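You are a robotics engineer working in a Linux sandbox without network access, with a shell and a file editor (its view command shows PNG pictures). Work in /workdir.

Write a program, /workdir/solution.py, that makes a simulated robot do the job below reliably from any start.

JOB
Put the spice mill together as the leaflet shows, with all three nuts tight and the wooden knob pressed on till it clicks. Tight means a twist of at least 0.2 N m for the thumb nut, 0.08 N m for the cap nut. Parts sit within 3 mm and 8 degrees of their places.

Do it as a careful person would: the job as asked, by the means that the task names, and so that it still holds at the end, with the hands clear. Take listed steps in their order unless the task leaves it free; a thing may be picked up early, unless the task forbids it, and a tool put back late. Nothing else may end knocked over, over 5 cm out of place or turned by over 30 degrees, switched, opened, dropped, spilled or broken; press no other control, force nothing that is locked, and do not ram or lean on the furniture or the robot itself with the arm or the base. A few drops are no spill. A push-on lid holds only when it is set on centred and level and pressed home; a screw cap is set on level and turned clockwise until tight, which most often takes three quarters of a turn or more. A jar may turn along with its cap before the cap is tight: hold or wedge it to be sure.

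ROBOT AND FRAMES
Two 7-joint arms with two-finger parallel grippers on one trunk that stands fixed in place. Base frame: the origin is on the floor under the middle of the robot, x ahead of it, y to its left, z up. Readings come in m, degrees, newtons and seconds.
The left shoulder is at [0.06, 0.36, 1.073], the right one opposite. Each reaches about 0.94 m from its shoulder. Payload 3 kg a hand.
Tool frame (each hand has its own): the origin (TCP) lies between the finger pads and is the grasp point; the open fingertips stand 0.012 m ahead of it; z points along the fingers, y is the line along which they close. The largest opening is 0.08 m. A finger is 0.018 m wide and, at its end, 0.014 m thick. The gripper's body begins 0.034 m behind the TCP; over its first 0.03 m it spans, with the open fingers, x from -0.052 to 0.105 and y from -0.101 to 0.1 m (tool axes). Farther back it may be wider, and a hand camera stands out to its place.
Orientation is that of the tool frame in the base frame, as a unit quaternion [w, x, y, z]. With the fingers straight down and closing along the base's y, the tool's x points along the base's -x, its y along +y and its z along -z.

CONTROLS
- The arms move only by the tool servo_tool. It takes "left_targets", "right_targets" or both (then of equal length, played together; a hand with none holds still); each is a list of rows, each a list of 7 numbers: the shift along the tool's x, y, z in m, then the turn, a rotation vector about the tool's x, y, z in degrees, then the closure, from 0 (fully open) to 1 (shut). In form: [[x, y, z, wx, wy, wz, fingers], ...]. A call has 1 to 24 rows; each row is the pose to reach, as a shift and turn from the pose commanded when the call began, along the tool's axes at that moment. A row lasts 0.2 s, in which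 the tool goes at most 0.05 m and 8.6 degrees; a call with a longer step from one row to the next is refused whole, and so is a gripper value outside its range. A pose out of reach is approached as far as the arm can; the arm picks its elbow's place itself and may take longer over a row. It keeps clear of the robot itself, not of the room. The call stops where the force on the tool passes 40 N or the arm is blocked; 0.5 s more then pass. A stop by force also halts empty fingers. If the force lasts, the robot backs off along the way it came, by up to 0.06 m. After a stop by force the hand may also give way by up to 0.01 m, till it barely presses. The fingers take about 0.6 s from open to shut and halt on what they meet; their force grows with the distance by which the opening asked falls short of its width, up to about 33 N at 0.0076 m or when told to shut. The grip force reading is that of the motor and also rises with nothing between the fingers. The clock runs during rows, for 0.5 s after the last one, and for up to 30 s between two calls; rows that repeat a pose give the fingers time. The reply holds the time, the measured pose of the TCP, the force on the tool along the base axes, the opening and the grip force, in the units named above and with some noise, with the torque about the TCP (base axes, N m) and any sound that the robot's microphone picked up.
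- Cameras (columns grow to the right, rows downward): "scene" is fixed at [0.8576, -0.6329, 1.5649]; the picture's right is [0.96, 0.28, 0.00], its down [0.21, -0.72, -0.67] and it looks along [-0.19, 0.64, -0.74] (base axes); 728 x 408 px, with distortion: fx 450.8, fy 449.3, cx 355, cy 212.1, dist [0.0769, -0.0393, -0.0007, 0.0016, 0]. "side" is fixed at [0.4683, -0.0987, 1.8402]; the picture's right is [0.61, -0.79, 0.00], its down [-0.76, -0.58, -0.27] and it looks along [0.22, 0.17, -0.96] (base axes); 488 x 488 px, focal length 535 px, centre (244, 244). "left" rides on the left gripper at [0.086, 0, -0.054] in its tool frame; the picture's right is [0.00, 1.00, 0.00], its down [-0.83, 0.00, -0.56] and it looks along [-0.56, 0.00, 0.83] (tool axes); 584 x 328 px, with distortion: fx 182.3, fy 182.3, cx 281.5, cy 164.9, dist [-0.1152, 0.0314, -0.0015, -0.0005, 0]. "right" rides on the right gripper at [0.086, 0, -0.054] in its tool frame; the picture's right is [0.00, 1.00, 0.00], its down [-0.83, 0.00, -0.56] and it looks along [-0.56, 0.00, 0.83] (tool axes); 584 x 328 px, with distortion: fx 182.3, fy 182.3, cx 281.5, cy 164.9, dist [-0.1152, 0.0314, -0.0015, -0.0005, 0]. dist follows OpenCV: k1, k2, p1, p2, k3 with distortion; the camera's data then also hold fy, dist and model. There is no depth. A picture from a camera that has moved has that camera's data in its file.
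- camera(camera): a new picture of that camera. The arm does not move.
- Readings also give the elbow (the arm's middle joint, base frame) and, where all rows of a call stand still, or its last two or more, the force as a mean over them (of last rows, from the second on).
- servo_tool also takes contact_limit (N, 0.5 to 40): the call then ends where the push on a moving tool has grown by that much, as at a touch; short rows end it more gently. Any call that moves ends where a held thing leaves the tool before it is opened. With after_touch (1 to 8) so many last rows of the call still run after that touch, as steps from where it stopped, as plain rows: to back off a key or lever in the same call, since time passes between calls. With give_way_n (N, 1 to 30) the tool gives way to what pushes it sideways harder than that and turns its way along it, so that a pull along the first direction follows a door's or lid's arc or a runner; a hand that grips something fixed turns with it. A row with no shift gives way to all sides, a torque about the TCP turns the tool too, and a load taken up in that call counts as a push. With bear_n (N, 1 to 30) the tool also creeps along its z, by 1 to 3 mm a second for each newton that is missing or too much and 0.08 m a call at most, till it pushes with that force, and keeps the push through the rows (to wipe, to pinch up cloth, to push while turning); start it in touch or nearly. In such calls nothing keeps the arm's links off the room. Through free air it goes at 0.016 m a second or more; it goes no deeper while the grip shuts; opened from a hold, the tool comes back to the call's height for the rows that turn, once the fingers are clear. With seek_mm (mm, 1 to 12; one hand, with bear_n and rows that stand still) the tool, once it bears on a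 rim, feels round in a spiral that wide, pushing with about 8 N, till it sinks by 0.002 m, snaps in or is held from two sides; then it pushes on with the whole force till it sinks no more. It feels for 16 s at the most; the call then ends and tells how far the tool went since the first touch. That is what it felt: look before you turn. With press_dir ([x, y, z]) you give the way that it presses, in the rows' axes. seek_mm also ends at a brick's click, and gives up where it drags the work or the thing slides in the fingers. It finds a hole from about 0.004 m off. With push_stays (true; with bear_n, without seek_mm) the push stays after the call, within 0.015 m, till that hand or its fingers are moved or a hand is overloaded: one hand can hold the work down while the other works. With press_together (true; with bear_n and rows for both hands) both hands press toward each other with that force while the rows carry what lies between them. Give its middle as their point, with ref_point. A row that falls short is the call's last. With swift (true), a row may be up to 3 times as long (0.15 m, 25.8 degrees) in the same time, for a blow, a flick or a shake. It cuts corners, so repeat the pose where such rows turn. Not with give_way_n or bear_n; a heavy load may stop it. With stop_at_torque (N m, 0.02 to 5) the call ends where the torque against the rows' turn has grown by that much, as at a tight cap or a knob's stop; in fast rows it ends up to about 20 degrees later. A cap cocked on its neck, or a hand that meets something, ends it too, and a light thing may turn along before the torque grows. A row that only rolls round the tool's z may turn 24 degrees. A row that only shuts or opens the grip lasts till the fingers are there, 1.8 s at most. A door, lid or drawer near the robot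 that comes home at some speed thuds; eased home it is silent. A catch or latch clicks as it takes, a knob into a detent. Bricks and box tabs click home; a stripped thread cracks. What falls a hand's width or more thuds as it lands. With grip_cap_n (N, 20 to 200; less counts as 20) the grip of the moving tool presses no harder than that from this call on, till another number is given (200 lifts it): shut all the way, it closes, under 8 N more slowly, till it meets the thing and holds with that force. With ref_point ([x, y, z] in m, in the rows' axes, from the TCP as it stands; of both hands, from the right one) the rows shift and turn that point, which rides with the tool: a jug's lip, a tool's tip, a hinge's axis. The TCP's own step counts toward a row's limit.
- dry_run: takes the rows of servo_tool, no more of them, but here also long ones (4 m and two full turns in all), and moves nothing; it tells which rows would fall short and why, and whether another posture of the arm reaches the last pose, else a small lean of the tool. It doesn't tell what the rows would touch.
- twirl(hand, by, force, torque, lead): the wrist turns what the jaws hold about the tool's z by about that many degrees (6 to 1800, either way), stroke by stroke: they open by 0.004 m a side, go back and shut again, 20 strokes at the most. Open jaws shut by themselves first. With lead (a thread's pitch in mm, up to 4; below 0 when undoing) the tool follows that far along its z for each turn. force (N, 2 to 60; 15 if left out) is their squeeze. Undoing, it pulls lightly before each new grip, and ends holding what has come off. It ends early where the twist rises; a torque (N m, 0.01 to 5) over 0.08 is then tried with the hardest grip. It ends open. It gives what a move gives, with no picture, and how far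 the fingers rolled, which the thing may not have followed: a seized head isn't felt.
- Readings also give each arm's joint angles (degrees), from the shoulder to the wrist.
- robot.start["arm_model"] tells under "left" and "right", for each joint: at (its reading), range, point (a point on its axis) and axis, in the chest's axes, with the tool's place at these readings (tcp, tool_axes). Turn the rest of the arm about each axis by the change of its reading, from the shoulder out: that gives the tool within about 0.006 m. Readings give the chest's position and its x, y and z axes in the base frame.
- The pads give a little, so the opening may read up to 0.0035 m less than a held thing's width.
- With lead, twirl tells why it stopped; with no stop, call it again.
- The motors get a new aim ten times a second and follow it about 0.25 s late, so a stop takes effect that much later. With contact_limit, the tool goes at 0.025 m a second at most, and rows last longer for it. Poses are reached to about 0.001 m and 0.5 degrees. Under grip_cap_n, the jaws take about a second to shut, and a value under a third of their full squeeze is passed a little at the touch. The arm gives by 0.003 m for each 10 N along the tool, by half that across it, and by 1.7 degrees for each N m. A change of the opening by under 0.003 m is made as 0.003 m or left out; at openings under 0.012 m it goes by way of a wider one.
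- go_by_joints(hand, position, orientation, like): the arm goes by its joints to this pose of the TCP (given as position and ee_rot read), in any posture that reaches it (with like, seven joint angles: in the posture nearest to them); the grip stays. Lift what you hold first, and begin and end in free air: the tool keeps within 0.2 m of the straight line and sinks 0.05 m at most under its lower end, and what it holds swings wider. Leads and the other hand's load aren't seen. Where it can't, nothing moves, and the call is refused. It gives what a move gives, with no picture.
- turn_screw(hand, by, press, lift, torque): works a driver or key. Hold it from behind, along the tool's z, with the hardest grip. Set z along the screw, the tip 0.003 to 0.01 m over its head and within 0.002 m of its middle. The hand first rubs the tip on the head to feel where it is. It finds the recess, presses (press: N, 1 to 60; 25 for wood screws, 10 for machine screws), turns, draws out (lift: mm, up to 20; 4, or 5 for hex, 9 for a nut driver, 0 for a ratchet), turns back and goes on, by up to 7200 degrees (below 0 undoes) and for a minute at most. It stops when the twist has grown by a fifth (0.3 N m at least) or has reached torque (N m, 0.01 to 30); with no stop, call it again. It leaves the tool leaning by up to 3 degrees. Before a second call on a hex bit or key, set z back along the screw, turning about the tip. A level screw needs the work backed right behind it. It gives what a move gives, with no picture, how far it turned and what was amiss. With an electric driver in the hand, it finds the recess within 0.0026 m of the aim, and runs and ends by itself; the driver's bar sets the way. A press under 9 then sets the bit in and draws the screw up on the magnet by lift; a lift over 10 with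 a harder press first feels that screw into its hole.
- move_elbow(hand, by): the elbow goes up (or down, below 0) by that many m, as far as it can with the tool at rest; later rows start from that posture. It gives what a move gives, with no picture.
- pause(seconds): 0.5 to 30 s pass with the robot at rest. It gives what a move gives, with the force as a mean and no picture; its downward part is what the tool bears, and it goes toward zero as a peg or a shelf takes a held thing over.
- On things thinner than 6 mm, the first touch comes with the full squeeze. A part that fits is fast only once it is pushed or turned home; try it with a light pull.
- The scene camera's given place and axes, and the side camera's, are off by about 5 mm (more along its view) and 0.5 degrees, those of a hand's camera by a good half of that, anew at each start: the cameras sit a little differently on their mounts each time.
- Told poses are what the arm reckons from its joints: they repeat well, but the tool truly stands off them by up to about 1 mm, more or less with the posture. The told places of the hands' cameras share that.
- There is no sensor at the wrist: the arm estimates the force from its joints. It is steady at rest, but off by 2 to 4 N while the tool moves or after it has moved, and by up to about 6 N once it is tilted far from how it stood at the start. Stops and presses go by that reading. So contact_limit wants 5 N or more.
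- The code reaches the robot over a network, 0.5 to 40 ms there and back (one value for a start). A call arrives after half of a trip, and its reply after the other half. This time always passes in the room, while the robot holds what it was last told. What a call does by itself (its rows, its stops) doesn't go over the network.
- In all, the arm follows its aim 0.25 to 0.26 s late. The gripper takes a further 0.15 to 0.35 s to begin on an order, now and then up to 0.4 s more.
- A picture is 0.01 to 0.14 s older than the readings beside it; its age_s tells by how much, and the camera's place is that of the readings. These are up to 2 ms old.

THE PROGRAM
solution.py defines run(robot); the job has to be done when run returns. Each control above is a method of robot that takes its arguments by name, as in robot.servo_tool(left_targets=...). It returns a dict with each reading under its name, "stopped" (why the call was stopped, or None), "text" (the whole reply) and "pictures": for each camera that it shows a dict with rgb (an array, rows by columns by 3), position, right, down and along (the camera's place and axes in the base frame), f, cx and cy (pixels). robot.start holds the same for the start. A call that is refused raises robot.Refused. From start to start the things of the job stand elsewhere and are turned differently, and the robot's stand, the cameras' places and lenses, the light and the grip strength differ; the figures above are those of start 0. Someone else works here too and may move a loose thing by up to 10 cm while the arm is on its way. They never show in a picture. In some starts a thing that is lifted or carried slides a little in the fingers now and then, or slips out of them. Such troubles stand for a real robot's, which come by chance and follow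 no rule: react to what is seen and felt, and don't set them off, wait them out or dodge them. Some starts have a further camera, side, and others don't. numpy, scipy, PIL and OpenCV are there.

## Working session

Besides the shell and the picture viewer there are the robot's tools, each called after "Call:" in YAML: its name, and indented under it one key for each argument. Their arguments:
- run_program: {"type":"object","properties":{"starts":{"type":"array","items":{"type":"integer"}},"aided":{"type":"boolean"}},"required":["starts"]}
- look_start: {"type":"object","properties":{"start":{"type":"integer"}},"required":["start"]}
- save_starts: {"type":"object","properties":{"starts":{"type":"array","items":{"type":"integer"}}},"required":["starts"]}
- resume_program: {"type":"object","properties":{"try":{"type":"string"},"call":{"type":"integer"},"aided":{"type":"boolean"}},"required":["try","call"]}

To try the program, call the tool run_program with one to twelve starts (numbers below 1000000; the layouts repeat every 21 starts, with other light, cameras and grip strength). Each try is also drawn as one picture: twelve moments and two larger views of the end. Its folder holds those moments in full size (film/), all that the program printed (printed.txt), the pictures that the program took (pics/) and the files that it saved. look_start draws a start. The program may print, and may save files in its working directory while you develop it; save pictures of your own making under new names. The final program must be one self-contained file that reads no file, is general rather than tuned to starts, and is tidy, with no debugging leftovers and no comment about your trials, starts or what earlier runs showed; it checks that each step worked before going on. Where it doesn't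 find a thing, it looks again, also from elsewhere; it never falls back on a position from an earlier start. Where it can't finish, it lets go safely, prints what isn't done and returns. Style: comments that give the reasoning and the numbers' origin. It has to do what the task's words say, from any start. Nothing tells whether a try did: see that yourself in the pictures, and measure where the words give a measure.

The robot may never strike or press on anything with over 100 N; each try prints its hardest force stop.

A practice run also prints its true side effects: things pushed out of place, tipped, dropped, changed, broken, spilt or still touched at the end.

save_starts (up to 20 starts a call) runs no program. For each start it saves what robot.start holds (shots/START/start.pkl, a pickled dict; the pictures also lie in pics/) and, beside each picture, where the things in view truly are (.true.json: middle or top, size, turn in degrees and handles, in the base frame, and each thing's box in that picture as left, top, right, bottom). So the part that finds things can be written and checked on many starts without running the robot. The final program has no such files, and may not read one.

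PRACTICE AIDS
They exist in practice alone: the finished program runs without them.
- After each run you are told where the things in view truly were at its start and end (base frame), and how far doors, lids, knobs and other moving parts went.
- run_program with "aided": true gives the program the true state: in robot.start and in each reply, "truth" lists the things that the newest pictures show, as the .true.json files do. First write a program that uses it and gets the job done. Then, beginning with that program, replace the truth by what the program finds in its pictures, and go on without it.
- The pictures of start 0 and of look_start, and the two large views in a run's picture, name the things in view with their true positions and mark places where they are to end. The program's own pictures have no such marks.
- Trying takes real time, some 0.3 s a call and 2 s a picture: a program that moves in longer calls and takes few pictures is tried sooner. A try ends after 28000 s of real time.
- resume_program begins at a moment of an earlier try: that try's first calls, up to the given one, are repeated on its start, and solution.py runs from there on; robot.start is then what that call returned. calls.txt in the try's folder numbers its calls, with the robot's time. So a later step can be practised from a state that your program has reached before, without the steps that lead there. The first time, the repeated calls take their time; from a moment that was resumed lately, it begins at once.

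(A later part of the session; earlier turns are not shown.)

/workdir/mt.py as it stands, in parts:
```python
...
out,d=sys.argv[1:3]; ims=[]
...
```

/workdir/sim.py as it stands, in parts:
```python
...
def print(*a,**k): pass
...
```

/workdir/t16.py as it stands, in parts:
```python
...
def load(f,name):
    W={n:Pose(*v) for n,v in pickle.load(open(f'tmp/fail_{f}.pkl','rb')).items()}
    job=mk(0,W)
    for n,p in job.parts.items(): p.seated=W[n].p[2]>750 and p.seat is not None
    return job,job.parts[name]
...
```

```bash
cd /workdir; head -c 1500 runs/052_start1025/calls.txt; echo ...; sed -n '150,260p' runs/052_start1025/calls.txt | cut -c1-220; ls runs/052_start1025/pics | tail -30
```

```text
1 1.2 s servo_tool
2 1.3 s dry_run
3 4.0 s servo_tool
4 4.1 s dry_run
5 9.4 s servo_tool
6 11.4 s servo_tool
7 11.4 s camera
8 11.5 s dry_run
9 13.2 s servo_tool
10 13.2 s camera
11 13.3 s dry_run
12 15.0 s servo_tool
13 15.1 s camera
14 15.1 s dry_run
15 16.7 s servo_tool
16 16.7 s camera
17 16.8 s dry_run
18 18.5 s servo_tool
19 18.5 s camera
20 18.6 s dry_run
21 20.3 s servo_tool
22 20.4 s camera
23 21.1 s servo_tool
24 21.2 s dry_run
25 24.5 s servo_tool
26 24.5 s dry_run
27 29.9 s servo_tool
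28 31.8 s servo_tool
29 31.9 s camera
30 31.9 s dry_run
31 33.7 s servo_tool
32 33.7 s camera
33 33.8 s dry_run
34 35.5 s servo_tool
35 35.5 s camera
36 35.6 s dry_run
37 37.3 s servo_tool
38 37.3 s camera
39 37.4 s dry_run
40 39.3 s servo_tool
41 39.3 s camera
42 39.3 s dry_run
43 41.1 s servo_tool
44 41.1 s camera
45 46.4 s dry_run
46 49.5 s servo_tool
47 49.5 s camera
48 49.6 s dry_run
49 51.1 s servo_tool
50 51.2 s camera
51 51.2 s dry_run
52 55.2 s servo_tool
53 55.2 s camera
54 55.3 s dry_run
55 59.2 s servo_tool
56 59.2 s camera
57 62.3 s dry_run
58 66.0 s servo_tool
59 66.1 s dry_run
60 70.8 s servo_tool
61 70.9 s camera
62 70.9 s dry_run
63 72.5 s servo_tool
64 72.5 s camera
65 72.6 s dry_run
66 76.3 s servo_tool
67 76.3 s camera
68 76.4 s dry_run
69 80.0 s servo_tool
70 80.0 s camera
71 94.8 s servo_tool
72 95.0 s dry_run
73 100.5 s servo_tool
74 102.4 s servo_tool
75 103.3 s servo_tool
76 103.4 s camera
77 107.0 s servo_tool
78 111.3 s go_by_joints
79 114.3 s servo_tool
80...
150 211.4 s servo_tool
151 211.5 s camera
152 211.6 s dry_run
153 213.8 s servo_tool
154 213.9 s camera
155 213.9 s dry_run
156 215.8 s servo_tool
157 215.9 s camera
158 215.9 s dry_run
159 217.7 s servo_tool
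160 217.7 s camera
161 219.3 s servo_tool
162 219.3 s dry_run
163 222.7 s servo_tool
164 222.8 s dry_run
165 226.0 s servo_tool
166 226.1 s camera
167 226.1 s dry_run
168 227.9 s servo_tool
169 227.9 s camera
170 228.0 s dry_run
171 229.9 s servo_tool
172 229.9 s camera
173 230.0 s dry_run
174 231.5 s servo_tool
175 231.6 s camera
176 231.6 s dry_run
177 233.4 s servo_tool
178 233.4 s camera
179 233.5 s dry_run
180 235.2 s servo_tool
181 235.2 s camera
182 241.3 s servo_tool
183 241.4 s dry_run
184 244.6 s servo_tool
185 244.6 s camera
186 244.7 s dry_run
187 246.2 s servo_tool
188 246.3 s camera
189 246.4 s dry_run
190 248.1 s servo_tool
191 248.2 s camera
192 265.9 s servo_tool
193 268.2 s servo_tool
194 270.8 s go_by_joints
195 273.6 s servo_tool
196 274.5 s servo_tool
197 274.5 s camera
198 276.4 s servo_tool
199 276.4 s camera
200 278.0 s servo_tool
201 278.1 s camera
202 278.9 s servo_tool
203 279.6 s servo_tool
204 280.7 s servo_tool
205 282.3 s servo_tool
206 283.3 s dry_run
207 285.3 s servo_tool
208 287.2 s servo_tool
209 292.6 s servo_tool
210 294.5 s servo_tool
211 295.4 s servo_tool
212 296.8 s servo_tool
213 296.8 s camera
214 298.3 s pause
215 298.5 s dry_run
216 299.7 s servo_tool
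217 305.1 s servo_tool
218 307.0 s servo_tool
219 309.3 s servo_tool
220 310.3 s pause
221 310.4 s dry_run
222 311.6 s servo_tool
223 312.3 s servo_tool
224 313.8 s servo_tool
225 314.8 s pause
226 314.9 s dry_run
227 316.1 s servo_tool
228 316.8 s servo_tool
229 318.3 s servo_tool
230 319.3 s pause
231 319.4 s dry_run
232 320.6 s servo_tool
233 321.3 s servo_tool
234 322.8 s servo_tool
235 323.8 s pause
236 323.9 s dry_run
237 325.2 s servo_tool
238 326.0 s servo_tool
239 327.4 s servo_tool
240 328.4 s pause
241 328.5 s dry_run
242 329.9 s servo_tool
243 330.6 s servo_tool
244 331.9 s servo_tool
245 332.9 s pause
246 333.0 s dry_run
247 334.2 s servo_tool
248 334.9 s servo_tool
249 336.4 s servo_tool
250 337.4 s pause
251 337.5 s dry_run
252 338.7 s servo_tool
253 340.0 s servo_tool
254 341.0 s pause
255 341.1 s dry_run
256 342.2 s servo_tool
257 343.0 s servo_tool
258 344.4 s servo_tool
183_right.json
183_right.png
186_right.json
186_right.png
193_left.json
193_left.png
196_left.json
196_left.png
199_left.json
199_left.png
203_left.json
203_left.png
206_left.json
206_left.png
209_left.json
209_left.png
214_left.json
214_left.png
217_left.json
217_left.png
220_left.json
220_left.png
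227_left.json
227_left.png
229_left.json
229_left.png
231_left.json
231_left.png
245_left.json
245_left.png
```

View /workdir/runs/052_start1025/film.png

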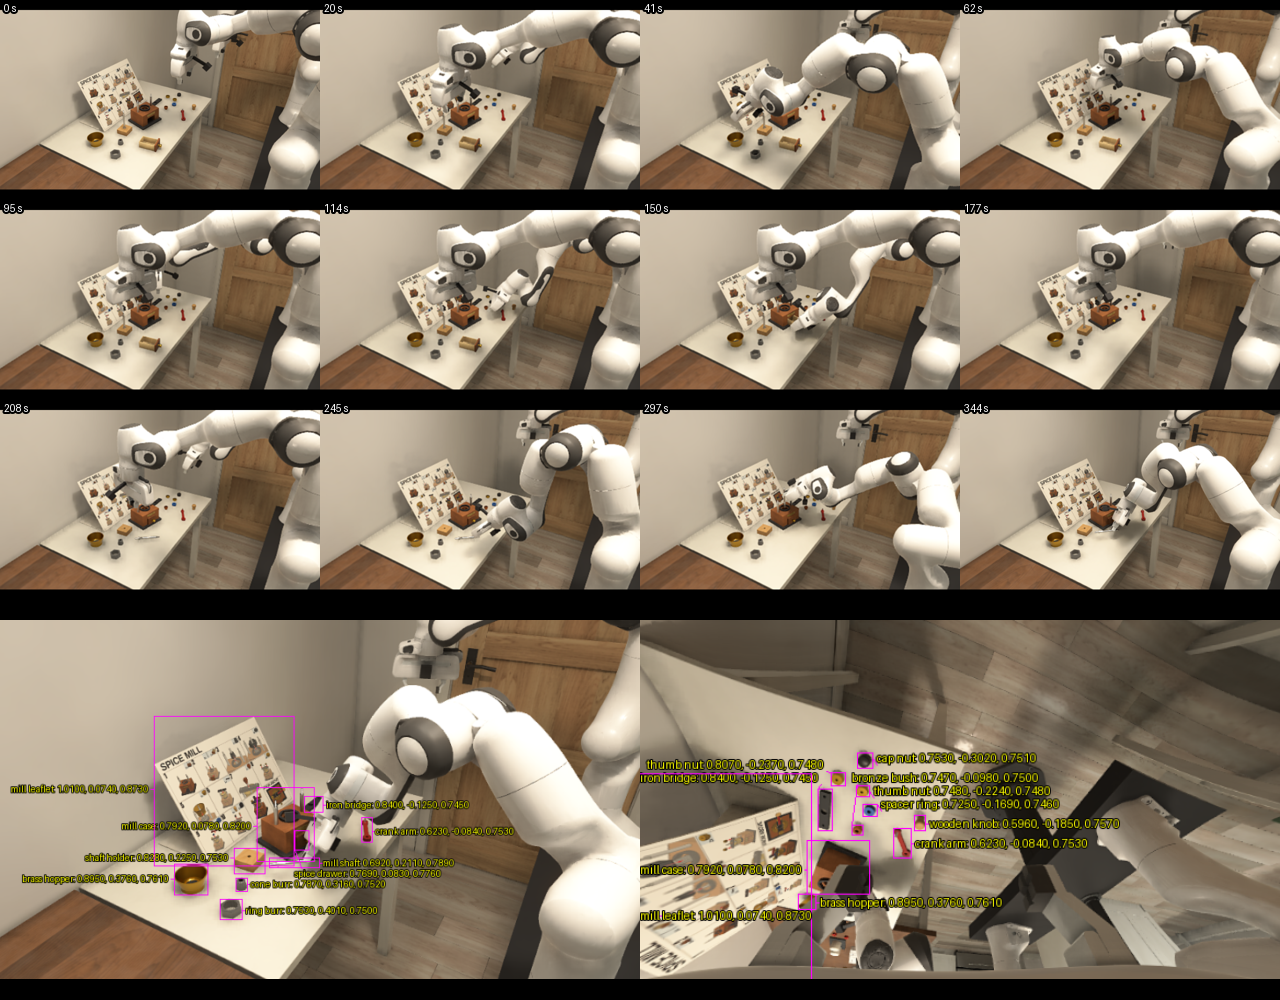

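```bash
cd /workdir && cat mt.py; python3 mt.py a.png runs/052_start1025 217_left 220_left 227_left 229_left 231_left 245_left; for n in 227 229 231 245; do python3 -c "
import json,sys; d=json.load(open('runs/052_start1025/pics/${n}_left.json')); print({k:d[k] for k in d if k in('position','along','right','down')})"; done; cat src/d_arm.py
```

```text
import sys,cv2,numpy as np
out,d=sys.argv[1:3]; ims=[]
for n in sys.argv[3:]:
    im=cv2.imread(f'{d}/pics/{n}.png'); im=cv2.resize(im,(584,328)); cv2.putText(im,n,(5,20),0,0.7,(0,255,255),2); ims.append(im)
while len(ims)%3: ims.append(ims[0]*0)
cv2.imwrite(out,np.vstack([np.hstack(ims[i:i+3]) for i in range(0,len(ims),3)]))
{'position': [0.6745, 0.1983, 0.889], 'right': [0.637, -0.7708, 0.0028], 'down': [-0.7707, -0.637, -0.0134], 'along': [0.0121, 0.0064, -0.9999]}
{'position': [0.6866, 0.2075, 0.8687], 'right': [0.6374, -0.7705, 0.0025], 'down': [-0.7704, -0.6374, -0.0133], 'along': [0.0118, 0.0065, -0.9999]}
{'position': [0.6961, 0.213, 0.85], 'right': [0.6372, -0.7707, -0.0057], 'down': [-0.7707, -0.6371, -0.014], 'along': [0.0071, 0.0133, -0.9999]}
{'position': [0.6918, 0.0498, 0.8827], 'right': [-0.2734, 0.9619, 0.0006], 'down': [-0.022, -0.0069, 0.9997], 'along': [0.9617, 0.2733, 0.0231]}


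def pointing(toward, tilt=0.0, roll=0.0):
    """The tool's axes with its camera side toward a bearing, and the fingers tilted from straight down that way."""
    return turn(Z, toward) @ turn(Y, -tilt) @ np.diag([1.0, -1.0, -1.0]) @ turn(X, roll)


def stretch(shoulder, pose):
    """How far the wrist must be from the shoulder: it lies 207 mm behind the TCP and 88 mm off the tool's axis."""
    arm = pose.p - pose.R[:, 2] * 207 - shoulder
    along = arm @ pose.R[:, 2]
    return float(np.hypot(along, np.sqrt(max(arm @ arm - along ** 2, 0)) - 88))


class Arm:
    """One arm. Every move is planned from the measured pose, so errors don't add up."""

    def __init__(self, robot, name):
        self.robot, self.name, self.side = robot, name, 1 if name == "left" else -1
        self.shoulder = np.array([60.0, 360.0 * self.side, 1073.0])
        self.reply, self.mount = robot.start, Pose()
        self.model = robot.start["arm_model"][name]
        self.load, self.held, self.girth = None, None, 0.0  # the part in the fingers, its pose in the tool's axes, and its width
        self.closure, self.heard = float(np.clip(1 - self.width / 80, 0, 1)), ""
        self.stalls = 0  # how often it has run into its joints' stops during the step in hand

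    def read(self, key):
        return self.reply[f"{self.name}_{key}"]

    @property
    def pose(self):
        w, x, y, z = self.read("ee_rot")
        return Pose(np.array(self.read("position")) * 1000, Rotation.from_quat([x, y, z, w]).as_matrix())

    @property
    def width(self):
        return self.read("gripper_width") * 1000

    @property
    def lost(self):
        """Whether the load has left the jaws: they are shut (the hopper's wall reads 3 mm) or on something else."""
        return self.load is not None and (self.width < 1.5 or abs(self.width - self.girth) > max(3, 0.15 * self.girth))

    @property
    def short(self):
        """Whether the last move ended at a limit of the arm."""
        return any("out of reach" in key for key in self.reply)

    def rows(self, poses):
        here, rows, last = self.pose.inverse(), [], np.zeros(3)
        for step in (here @ pose for pose in poses):
            # Past half a turn the rotation vector has to grow on, not flip over.
            spin = Rotation.from_matrix(step.R).as_rotvec(degrees=True)
            last = min(spin, spin - 360 * unit(spin), key=lambda option: np.linalg.norm(option - last))
            rows.append([*map(float, step.p / 1000), *map(float, last), self.closure])
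        return rows

    def servo(self, rows, **options):
        self.reply = self.robot.servo_tool(**{f"{self.name}_targets": rows}, **options)
        self.closure = rows[-1][6]
        self.heard += str(self.reply.get("heard", ""))
        return not self.reply["stopped"] and not self.short

    def play(self, poses, **options):
        """Follow poses; False if the arm was stopped or fell short."""
        return all(self.servo(self.rows(poses[i:i + 24]), **options) for i in range(0, len(poses), 24))

    def winding(self, pose):
        """The bearing of the tool's x, counted so that the wrist's dead zone is never crossed."""
        middle = bearing(pose.p - self.shoulder) + 132 * self.side
        return middle + wrap(bearing(pose.R[:, 1]) + 90 - middle)

    def between(self, a, b, step=35.0, swing=7.0):
        """Poses from a to b, the TCP in a straight line and the wrist turning the way that it can."""
        spin = self.winding(b) - self.winding(a)
        unspun = b.turned(Z, -spin)
        count = int(max(1, np.ceil(np.linalg.norm(b.p - a.p) / step), np.ceil(np.hypot(spin, a.angle_to(unspun)) / swing)))
        return [a.toward(unspun, k / count).turned(Z, spin * k / count) for k in range(1, count + 1)]

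    def drawn_in(self, a, b, step=25.0, swing=6.0):
        """The poses between a and b, drawn in toward the shoulder where a turning wrist would be out of reach."""
        limit = max(705, stretch(self.shoulder, a), stretch(self.shoulder, b)) + 1
        poses = []
        for pose in self.between(a, b, step, swing):
            while stretch(self.shoulder, pose) > limit:
                pose = pose.shifted(-2 * heading(bearing(pose.p - self.shoulder)))
            poses.append(pose)
        return poses

    def move(self, *goals, step=25.0, **options):
        """Go through goals; False if the arm was stopped or fell short."""
        return all(self.play(self.drawn_in(self.pose, goal, step), **options) for goal in goals)

    def settle(self, goal, within=0.6):
        """Go to goal, and take up what the servo leaves over."""
        for _ in range(3):
            if np.linalg.norm(self.pose.p - goal.p) < within and self.pose.angle_to(goal) < 0.3:
                break
            if not self.move(goal, step=5, contact_limit=10):
                break

    def withdraw(self, by):
        """Draw the hand slowly out of a tight place. A finger that rubs on something is given three tries to get by."""
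        goal = self.pose.shifted(by)
        return any(self.move(goal, step=5, contact_limit=10) for _ in range(3))

    def can(self, *goals):
        """Whether the joints allow the way through goals from the posture that the arm has now."""
        stations = [self.pose, *goals]
        poses = [pose for a, b in zip(stations, goals) for pose in self.drawn_in(a, b, step=150, swing=30)]
        reply = self.robot.dry_run(**{f"{self.name}_targets": self.rows(poses[:24])})
        return not any("fall short" in key for key in reply)

    def tool_at(self, joints):
        """The tool's pose at these joint angles."""
        chain, model = Pose(Z * self.shoulder[2]), self.model
        for angle, at, point, axis in zip(joints, model["at"], np.array(model["point"]) * 1000, model["axis"]):
            chain = chain @ Pose().turned(unit(np.array(axis)), angle - at, point)
        return chain @ Pose(np.array(model["tcp"]) * 1000, Rotation.from_matrix(np.transpose(model["tool_axes"])).as_matrix())

    def posture(self, tool):
        """Joint angles that reach tool with the elbow up and the forearm little rolled, or None if there are none."""
        def misses(joints):
            miss = tool.inverse() @ self.tool_at(joints)
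            return [*miss.p, *(3 * Rotation.from_matrix(miss.R).as_rotvec(degrees=True)), joints[2] / 50, joints[4] / 100]

        out = bearing(tool.p - self.shoulder)
        low, high = np.transpose(self.model["range"]) + [[4], [-4]]
        first = np.clip([-out * self.side, 45, 0, 85, 0, 30, (self.winding(tool) - out) * self.side - 180], low + 1, high - 1)
        best = least_squares(misses, first, bounds=(low, high), ftol=1e-3)
        return best.x if np.linalg.norm(best.fun[:6]) < 1 else None

    def unwind(self, goal):
        """Go to goal by the joints, into a plain posture; False if the robot finds no way."""
        joints, (x, y, z, w) = self.posture(goal), Rotation.from_matrix(goal.R).as_quat()
        try:
            self.reply = self.robot.go_by_joints(hand=self.name, position=(goal.p / 1000).tolist(), orientation=[float(c) for c in (w, x, y, z)],
                                                 **({} if joints is None else {"like": joints.tolist()}))
        except self.robot.Refused:
            return False
        return True

    def fingers(self, width, **options):
        self.servo([[0.0] * 6 + [float(np.clip(1 - width / 80, 0, 1))]], **options)

    def look(self):
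        picture = self.robot.camera(camera=self.name)["pictures"][self.name]
        return View(picture, self.mount, self.pose, self.width)
```

View /workdir/a.png

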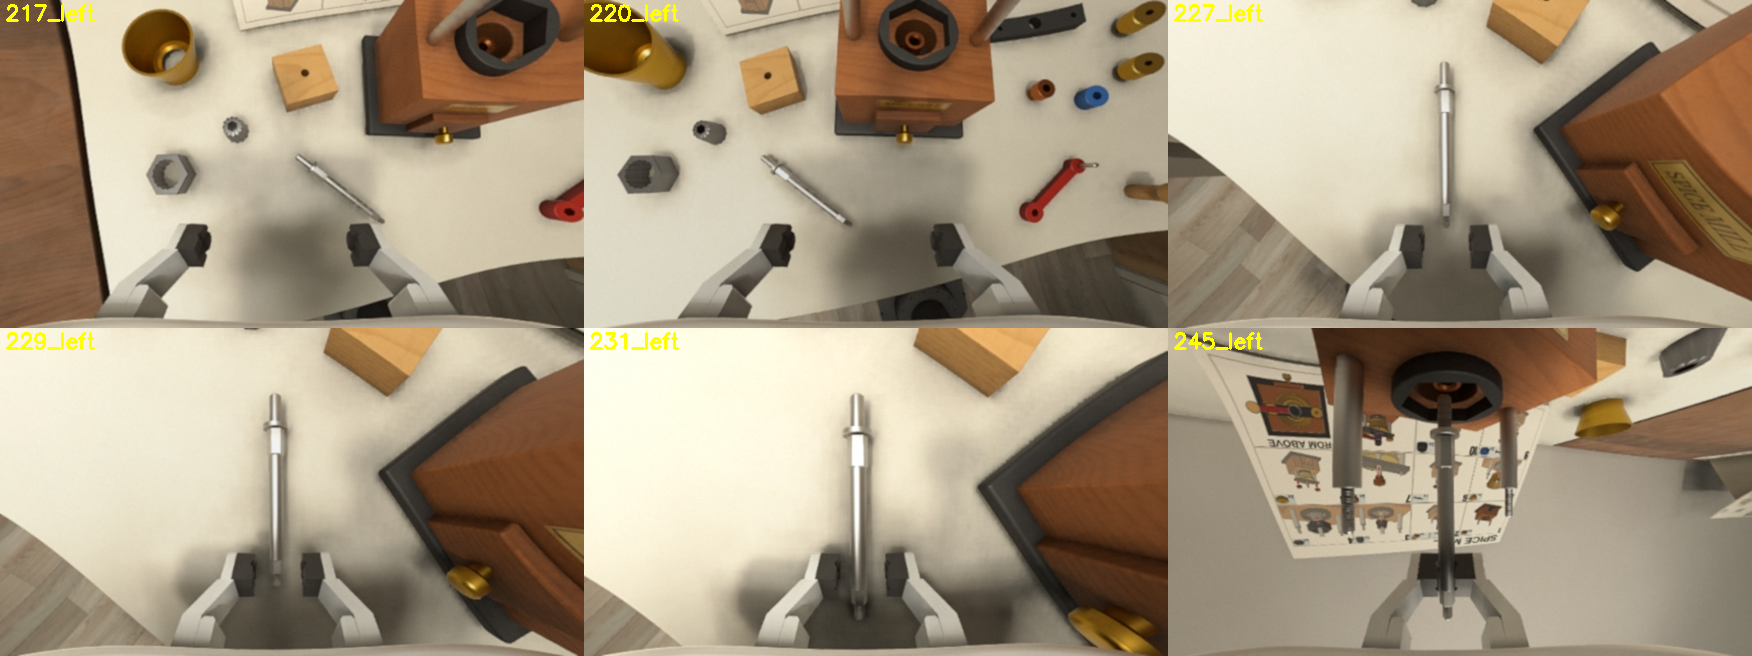

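View /workdir/runs/052_start1022/film.png

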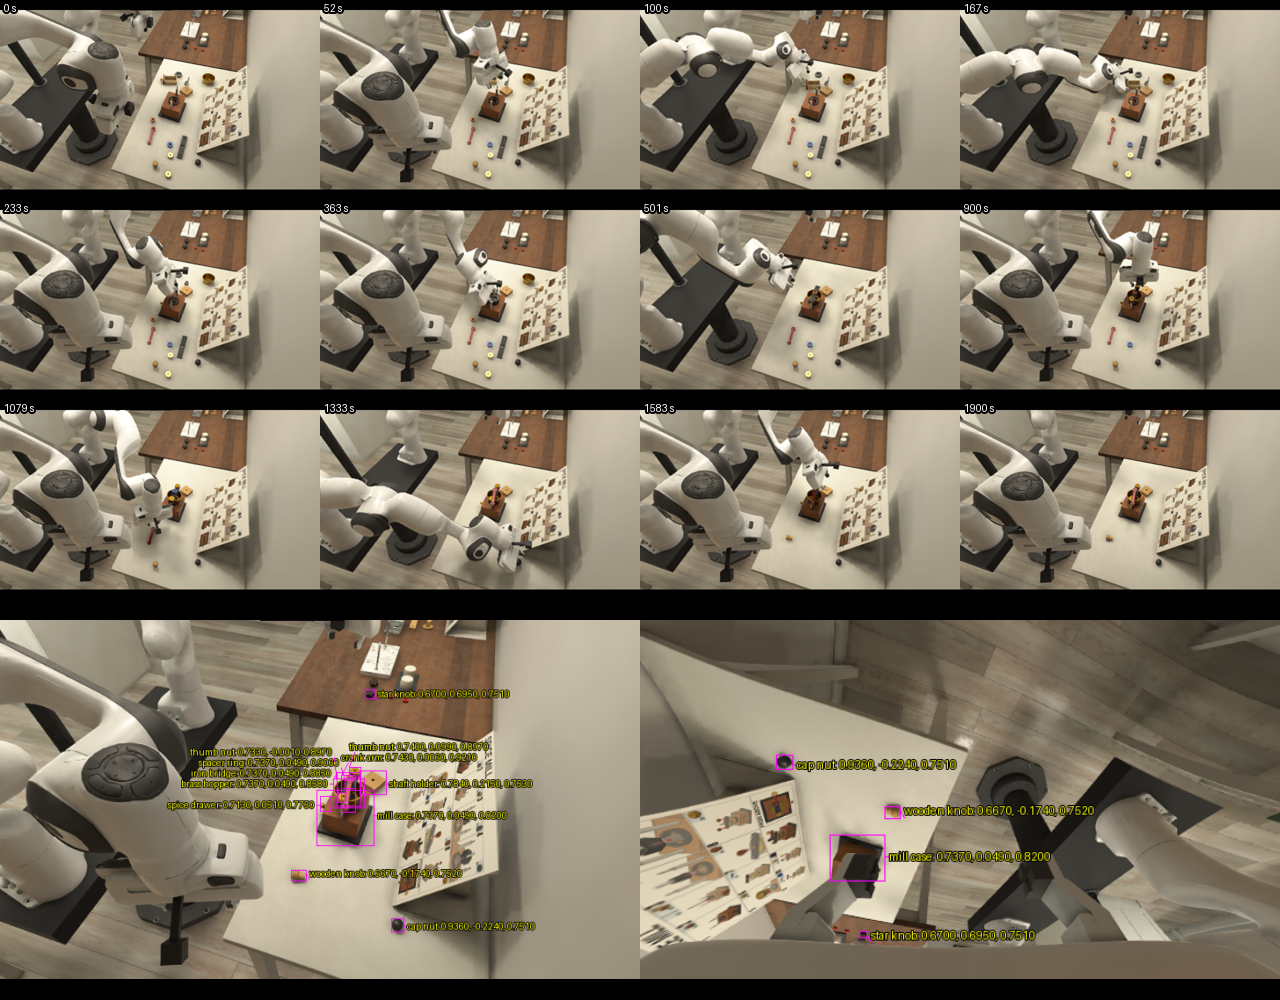

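View /workdir/runs/052_start1030/film.png

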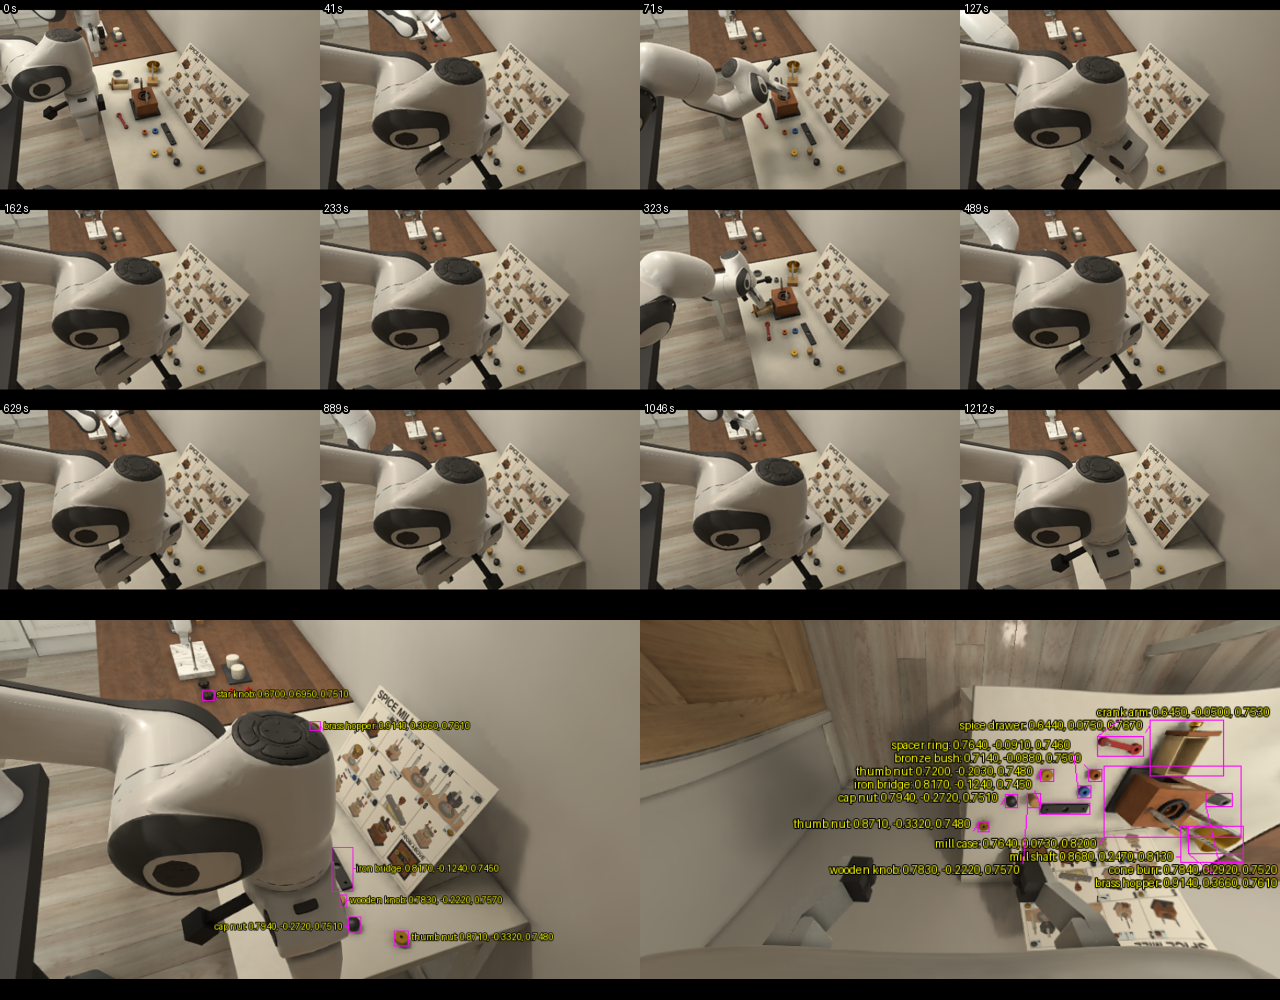

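```bash
cd /workdir && cat > pl.py <<'E'
import sys,glob,json,re,numpy as np
d=sys.argv[1]; a,b=int(sys.argv[2]),int(sys.argv[3])
for f in sorted(glob.glob(f'runs/{d}/pics/*.json'),key=lambda f:int(re.search(r'/(\d+)_',f.split('pics')[1])[1])):
    n=int(re.search(r'/(\d+)_',f.split('pics')[1])[1])
    if a<=n<=b:
        j=json.load(open(f)); print(f.split('/')[-1][:-5],(np.array(j['position'])*1000).round().astype(int).tolist(),np.round(j['along'],1).tolist(),end=' | ')
E
ls runs/052_start1022/pics | grep png | sort -n | tail -1; grep -n "pause" runs/052_start1022/calls.txt; python3 pl.py 052_start1022 760 1020
```

```text
1228_right.png
76:76 102.2 s pause
585:585 1137.0 s pause
668:668 1223.0 s pause
765:765 1355.5 s pause
840:840 1458.8 s pause
914:914 1554.1 s pause
998:998 1665.2 s pause
1082:1082 1775.9 s pause
1167:1167 1893.8 s pause
761_left [738, 70, 1056] [-0.2, -0.0, -1.0] | 765_left [819, 69, 1068] [0.0, 0.0, -1.0] | 768_left [819, 215, 1069] [0.0, -0.0, -1.0] | 771_left [819, 360, 1068] [0.0, -0.0, -1.0] | 777_right [878, -268, 932] [0.1, 0.0, -1.0] | 780_right [892, -170, 930] [0.1, 0.0, -1.0] | 783_right [972, -256, 931] [0.1, 0.0, -1.0] | 787_right [776, -321, 916] [0.0, -0.0, -1.0] | 789_right [776, -318, 889] [0.0, -0.0, -1.0] | 791_right [776, -320, 867] [0.0, -0.0, -1.0] | 805_right [947, -220, 922] [0.3, 0.0, -1.0] | 814_right [744, -314, 930] [0.1, 0.0, -1.0] | 817_right [762, -215, 932] [0.1, 0.0, -1.0] | 820_right [844, -306, 929] [0.1, 0.0, -1.0] | 827_right [738, -295, 1056] [-0.2, 0.0, -1.0] | 830_right [738, -149, 1056] [-0.2, -0.0, -1.0] | 833_right [739, -4, 1057] [-0.2, 0.0, -1.0] | 836_right [820, -5, 1069] [0.0, 0.0, -1.0] | 839_right [819, -149, 1070] [0.0, -0.0, -1.0] | 842_right [819, -294, 1070] [0.0, -0.0, -1.0] | 848_left [739,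 405, 1055] [-0.2, -0.0, -1.0] | 851_left [738, 260, 1056] [-0.3, 0.0, -1.0] | 854_left [737, 114, 1056] [-0.2, -0.0, -1.0] | 857_left [820, 115, 1068] [0.0, -0.0, -1.0] | 860_left [819, 260, 1068] [0.0, 0.0, -1.0] | 863_left [820, 405, 1069] [0.0, -0.0, -1.0] | 869_right [914, -277, 901] [0.1, 0.0, -1.0] | 872_right [877, -201, 900] [0.1, 0.0, -1.0] | 875_right [957, -224, 905] [0.1, 0.0, -1.0] | 880_right [948, -221, 921] [0.3, 0.0, -1.0] | 890_right [781, -323, 901] [0.1, 0.0, -1.0] | 893_right [745, -247, 900] [0.1, 0.0, -1.0] | 896_right [846, -269, 901] [0.1, 0.0, -1.0] | 903_right [738, -251, 1056] [-0.2, -0.0, -1.0] | 906_right [738, -103, 1056] [-0.2, -0.0, -1.0] | 909_right [738, 40, 1057] [-0.2, -0.0, -1.0] | 912_right [820, 42, 1068] [0.0, -0.0, -1.0] | 915_right [820, -104, 1069] [0.0, 0.0, -1.0] | 918_right [820, -250, 1069] [0.0, 0.0, -1.0] | 924_left [738, 450, 1056] [-0.2, 0.0, -1.0] | 927_left [739, 306, 1055] [-0.2, 0.0, -1.0] | 930_left [738, 159, 1055] [-0.3, -0.0, -1.0] | 933_left [820, 160, 1069] [0.0, -0.0, -1.0] | 936_left [819, 304, 1068] [0.0, -0.0, -1.0] | 939_left [818, 450, 1070] [0.0, -0.0, -1.0] | 945_right [949, -277, 917] [0.1, 0.0, -1.0] | 949_right [866, -233, 915] [0.1, 0.0, -1.0] | 952_right [960, -190, 916] [0.1, 0.0, -1.0] | 956_right [949, -220, 923] [0.3, -0.0, -1.0] | 965_right [815, -327, 915] [0.1, 0.0, -1.0] | 968_right [734, -280, 916] [0.1, 0.0, -1.0] | 971_right [838, -236, 916] [0.1, 0.0, -1.0] | 978_right [740, -337, 1058] [-0.2, -0.0, -1.0] | 981_right [738, -196, 1056] [-0.3, 0.0, -1.0] | 984_right [739, -49, 1056] [-0.3, 0.0, -1.0] | 987_right [818, -48, 1070] [0.0, -0.0, -1.0] | 990_right [820, -194, 1069] [0.0, -0.0, -1.0] | 993_right [818, -339, 1069] [0.0, 0.0, -1.0] | 999_left [738, 360, 1056] [-0.2, -0.0, -1.0]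 | 1002_left [738, 216, 1055] [-0.2, -0.0, -1.0] | 1005_left [737, 68, 1055] [-0.3, 0.0, -1.0] | 1008_left [819, 71, 1069] [0.0, -0.0, -1.0] | 1012_left [819, 214, 1070] [0.0, 0.0, -1.0] | 1015_left [819, 361, 1068] [0.0, -0.0, -1.0] | 
```

```bash
cd /workdir && python3 pl.py 052_start1022 585 760; echo; python3 pl.py 052_start1022 1020 1228
```

```text
590_left [717, -185, 859] [-0.3, 0.5, -0.8] | 592_left [716, -186, 833] [-0.3, 0.5, -0.8] | 594_left [716, -186, 810] [-0.3, 0.5, -0.8] | 603_left [788, -18, 1011] [-0.3, 0.4, -0.8] | 613_left [634, 48, 1079] [0.2, -0.0, -1.0] | 620_right [954, -216, 907] [0.2, 0.1, -1.0] | 622_right [954, -216, 881] [0.2, 0.1, -1.0] | 624_right [954, -217, 858] [0.2, 0.1, -1.0] | 636_right [760, 51, 1059] [0.2, 0.0, -1.0] | 649_right [738, -250, 1054] [-0.2, 0.0, -1.0] | 652_right [739, -104, 1057] [-0.2, -0.0, -1.0] | 655_right [738, 40, 1056] [-0.2, 0.0, -1.0] | 658_right [820, 41, 1070] [0.0, 0.0, -1.0] | 661_right [819, -104, 1068] [0.0, 0.0, -1.0] | 664_right [819, -249, 1070] [0.0, -0.0, -1.0] | 670_left [739, 450, 1055] [-0.2, 0.0, -1.0] | 673_left [738, 305, 1056] [-0.2, 0.0, -1.0] | 676_left [738, 159, 1055] [-0.3, 0.0, -1.0] | 679_left [819, 160, 1070] [0.0, -0.0, -1.0] | 682_left [819, 305, 1068] [0.0, -0.0, -1.0] | 685_left [819, 451, 1068] [0.0, 0.0, -1.0] | 691_right [865, -232, 916] [0.1, 0.0, -1.0] | 694_right [927, -166, 916] [0.1, 0.0, -1.0] | 697_right [945, -277, 914] [0.1, 0.0, -1.0] | 704_right [954, -214, 908] [0.2, 0.1, -1.0] | 706_right [955, -214, 880] [0.2, 0.1, -1.0] | 708_right [954, -214, 858] [0.2, 0.1, -1.0] | 721_right [759, 52, 1058] [0.2, 0.0, -1.0] | 734_right [739, -341, 1056] [-0.2, 0.0, -1.0] | 737_right [739, -194, 1056] [-0.3, -0.0, -1.0] | 740_right [738, -49, 1057] [-0.2, -0.0, -1.0] | 743_right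 [819, -50, 1069] [0.0, 0.0, -1.0] | 746_right [820, -196, 1069] [0.0, 0.0, -1.0] | 749_right [819, -340, 1070] [0.0, 0.0, -1.0] | 755_left [738, 361, 1056] [-0.2, -0.0, -1.0] | 758_left [738, 214, 1055] [-0.3, 0.0, -1.0] | 
1021_right [712, -201, 931] [0.1, 0.0, -1.0] | 1024_right [613, -227, 930] [0.1, 0.0, -1.0] | 1027_right [661, -115, 930] [0.1, 0.0, -1.0] | 1031_right [971, -257, 930] [0.1, 0.0, -1.0] | 1034_right [878, -269, 931] [0.1, 0.0, -1.0] | 1037_right [940, -163, 931] [0.1, 0.0, -1.0] | 1041_right [948, -221, 922] [0.3, -0.0, -1.0] | 1050_right [845, -304, 931] [0.1, 0.0, -1.0] | 1053_right [745, -314, 930] [0.1, 0.0, -1.0] | 1056_right [812, -211, 930] [0.1, 0.0, -1.0] | 1064_right [737, -294, 1056] [-0.2, 0.0, -1.0] | 1067_right [739, -148, 1056] [-0.2, -0.0, -1.0] | 1070_right [738, -6, 1057] [-0.2, 0.0, -1.0] | 1073_right [820, -3, 1068] [0.0, 0.0, -1.0] | 1076_right [819, -150, 1070] [0.0, 0.0, -1.0] | 1079_right [820, -293, 1070] [0.0, -0.0, -1.0] | 1085_left [738, 406, 1056] [-0.2, -0.0, -1.0] | 1088_left [738, 260, 1055] [-0.2, -0.0, -1.0] | 1091_left [739, 114, 1055] [-0.2, 0.0, -1.0] | 1094_left [820, 115, 1068] [0.0, -0.0, -1.0] | 1097_left [818, 259, 1069] [0.0, -0.0, -1.0] | 1100_left [819, 405, 1068] [0.0, -0.0, -1.0] | 1106_right [708, -165, 902] [0.1, 0.0, -1.0] | 1109_right [651, -229, 900] [0.1, 0.0, -1.0] | 1112_right [630, -130, 901] [0.1, 0.0, -1.0] | 1116_right [958, -223, 906] [0.1, 0.0, -1.0] | 1119_right [915, -275, 901] [0.1, 0.0, -1.0] | 1122_right [907, -174, 899] [0.1, 0.0, -1.0] | 1126_right [949, -220, 922] [0.3, -0.0, -1.0] | 1136_right [846, -269, 901] [0.1, 0.0, -1.0] | 1139_right [781, -326, 900] [0.1, 0.0, -1.0] | 1142_right [778, -221, 901] [0.1, 0.0, -1.0] | 1149_right [738, -249, 1056] [-0.2, 0.0, -1.0] | 1152_right [739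, -104, 1054] [-0.2, -0.0, -1.0] | 1155_right [738, 41, 1057] [-0.2, 0.0, -1.0] | 1158_right [819, 41, 1070] [0.0, 0.0, -1.0] | 1161_right [819, -106, 1068] [0.0, 0.0, -1.0] | 1164_right [819, -249, 1070] [0.0, -0.0, -1.0] | 1170_left [738, 450, 1056] [-0.2, -0.0, -1.0] | 1173_left [739, 304, 1055] [-0.2, 0.0, -1.0] | 1176_left [738, 161, 1055] [-0.2, 0.0, -1.0] | 1179_left [820, 160, 1069] [0.0, -0.0, -1.0] | 1182_left [820, 304, 1069] [0.0, 0.0, -1.0] | 1185_left [819, 451, 1068] [0.0, 0.0, -1.0] | 1191_right [693, -134, 916] [0.1, 0.0, -1.0] | 1194_right [684, -227, 915] [0.1, 0.0, -1.0] | 1197_right [601, -150, 915] [0.1, 0.0, -1.0] | 1201_right [959, -190, 914] [0.1, 0.0, -1.0] | 1204_right [947, -277, 915] [0.1, 0.0, -1.0] | 1207_right [877, -190, 916] [0.1, 0.0, -1.0] | 1213_right [949, -220, 924] [0.3, -0.0, -1.0] | 1222_right [838, -237, 916] [0.1, 0.0, -1.0] | 1225_right [813, -325, 915] [0.1, 0.0, -1.0] | 1228_right [746, -236, 916] [0.1, 0.0, -1.0] | 
```

```bash
cd /workdir && python3 mt.py a.png runs/052_start1022 624_right 636_right 721_right 777_right 783_right 787_right 791_right 805_right 814_right 880_right 890_right 1021_right
```

```text
(no output)
```

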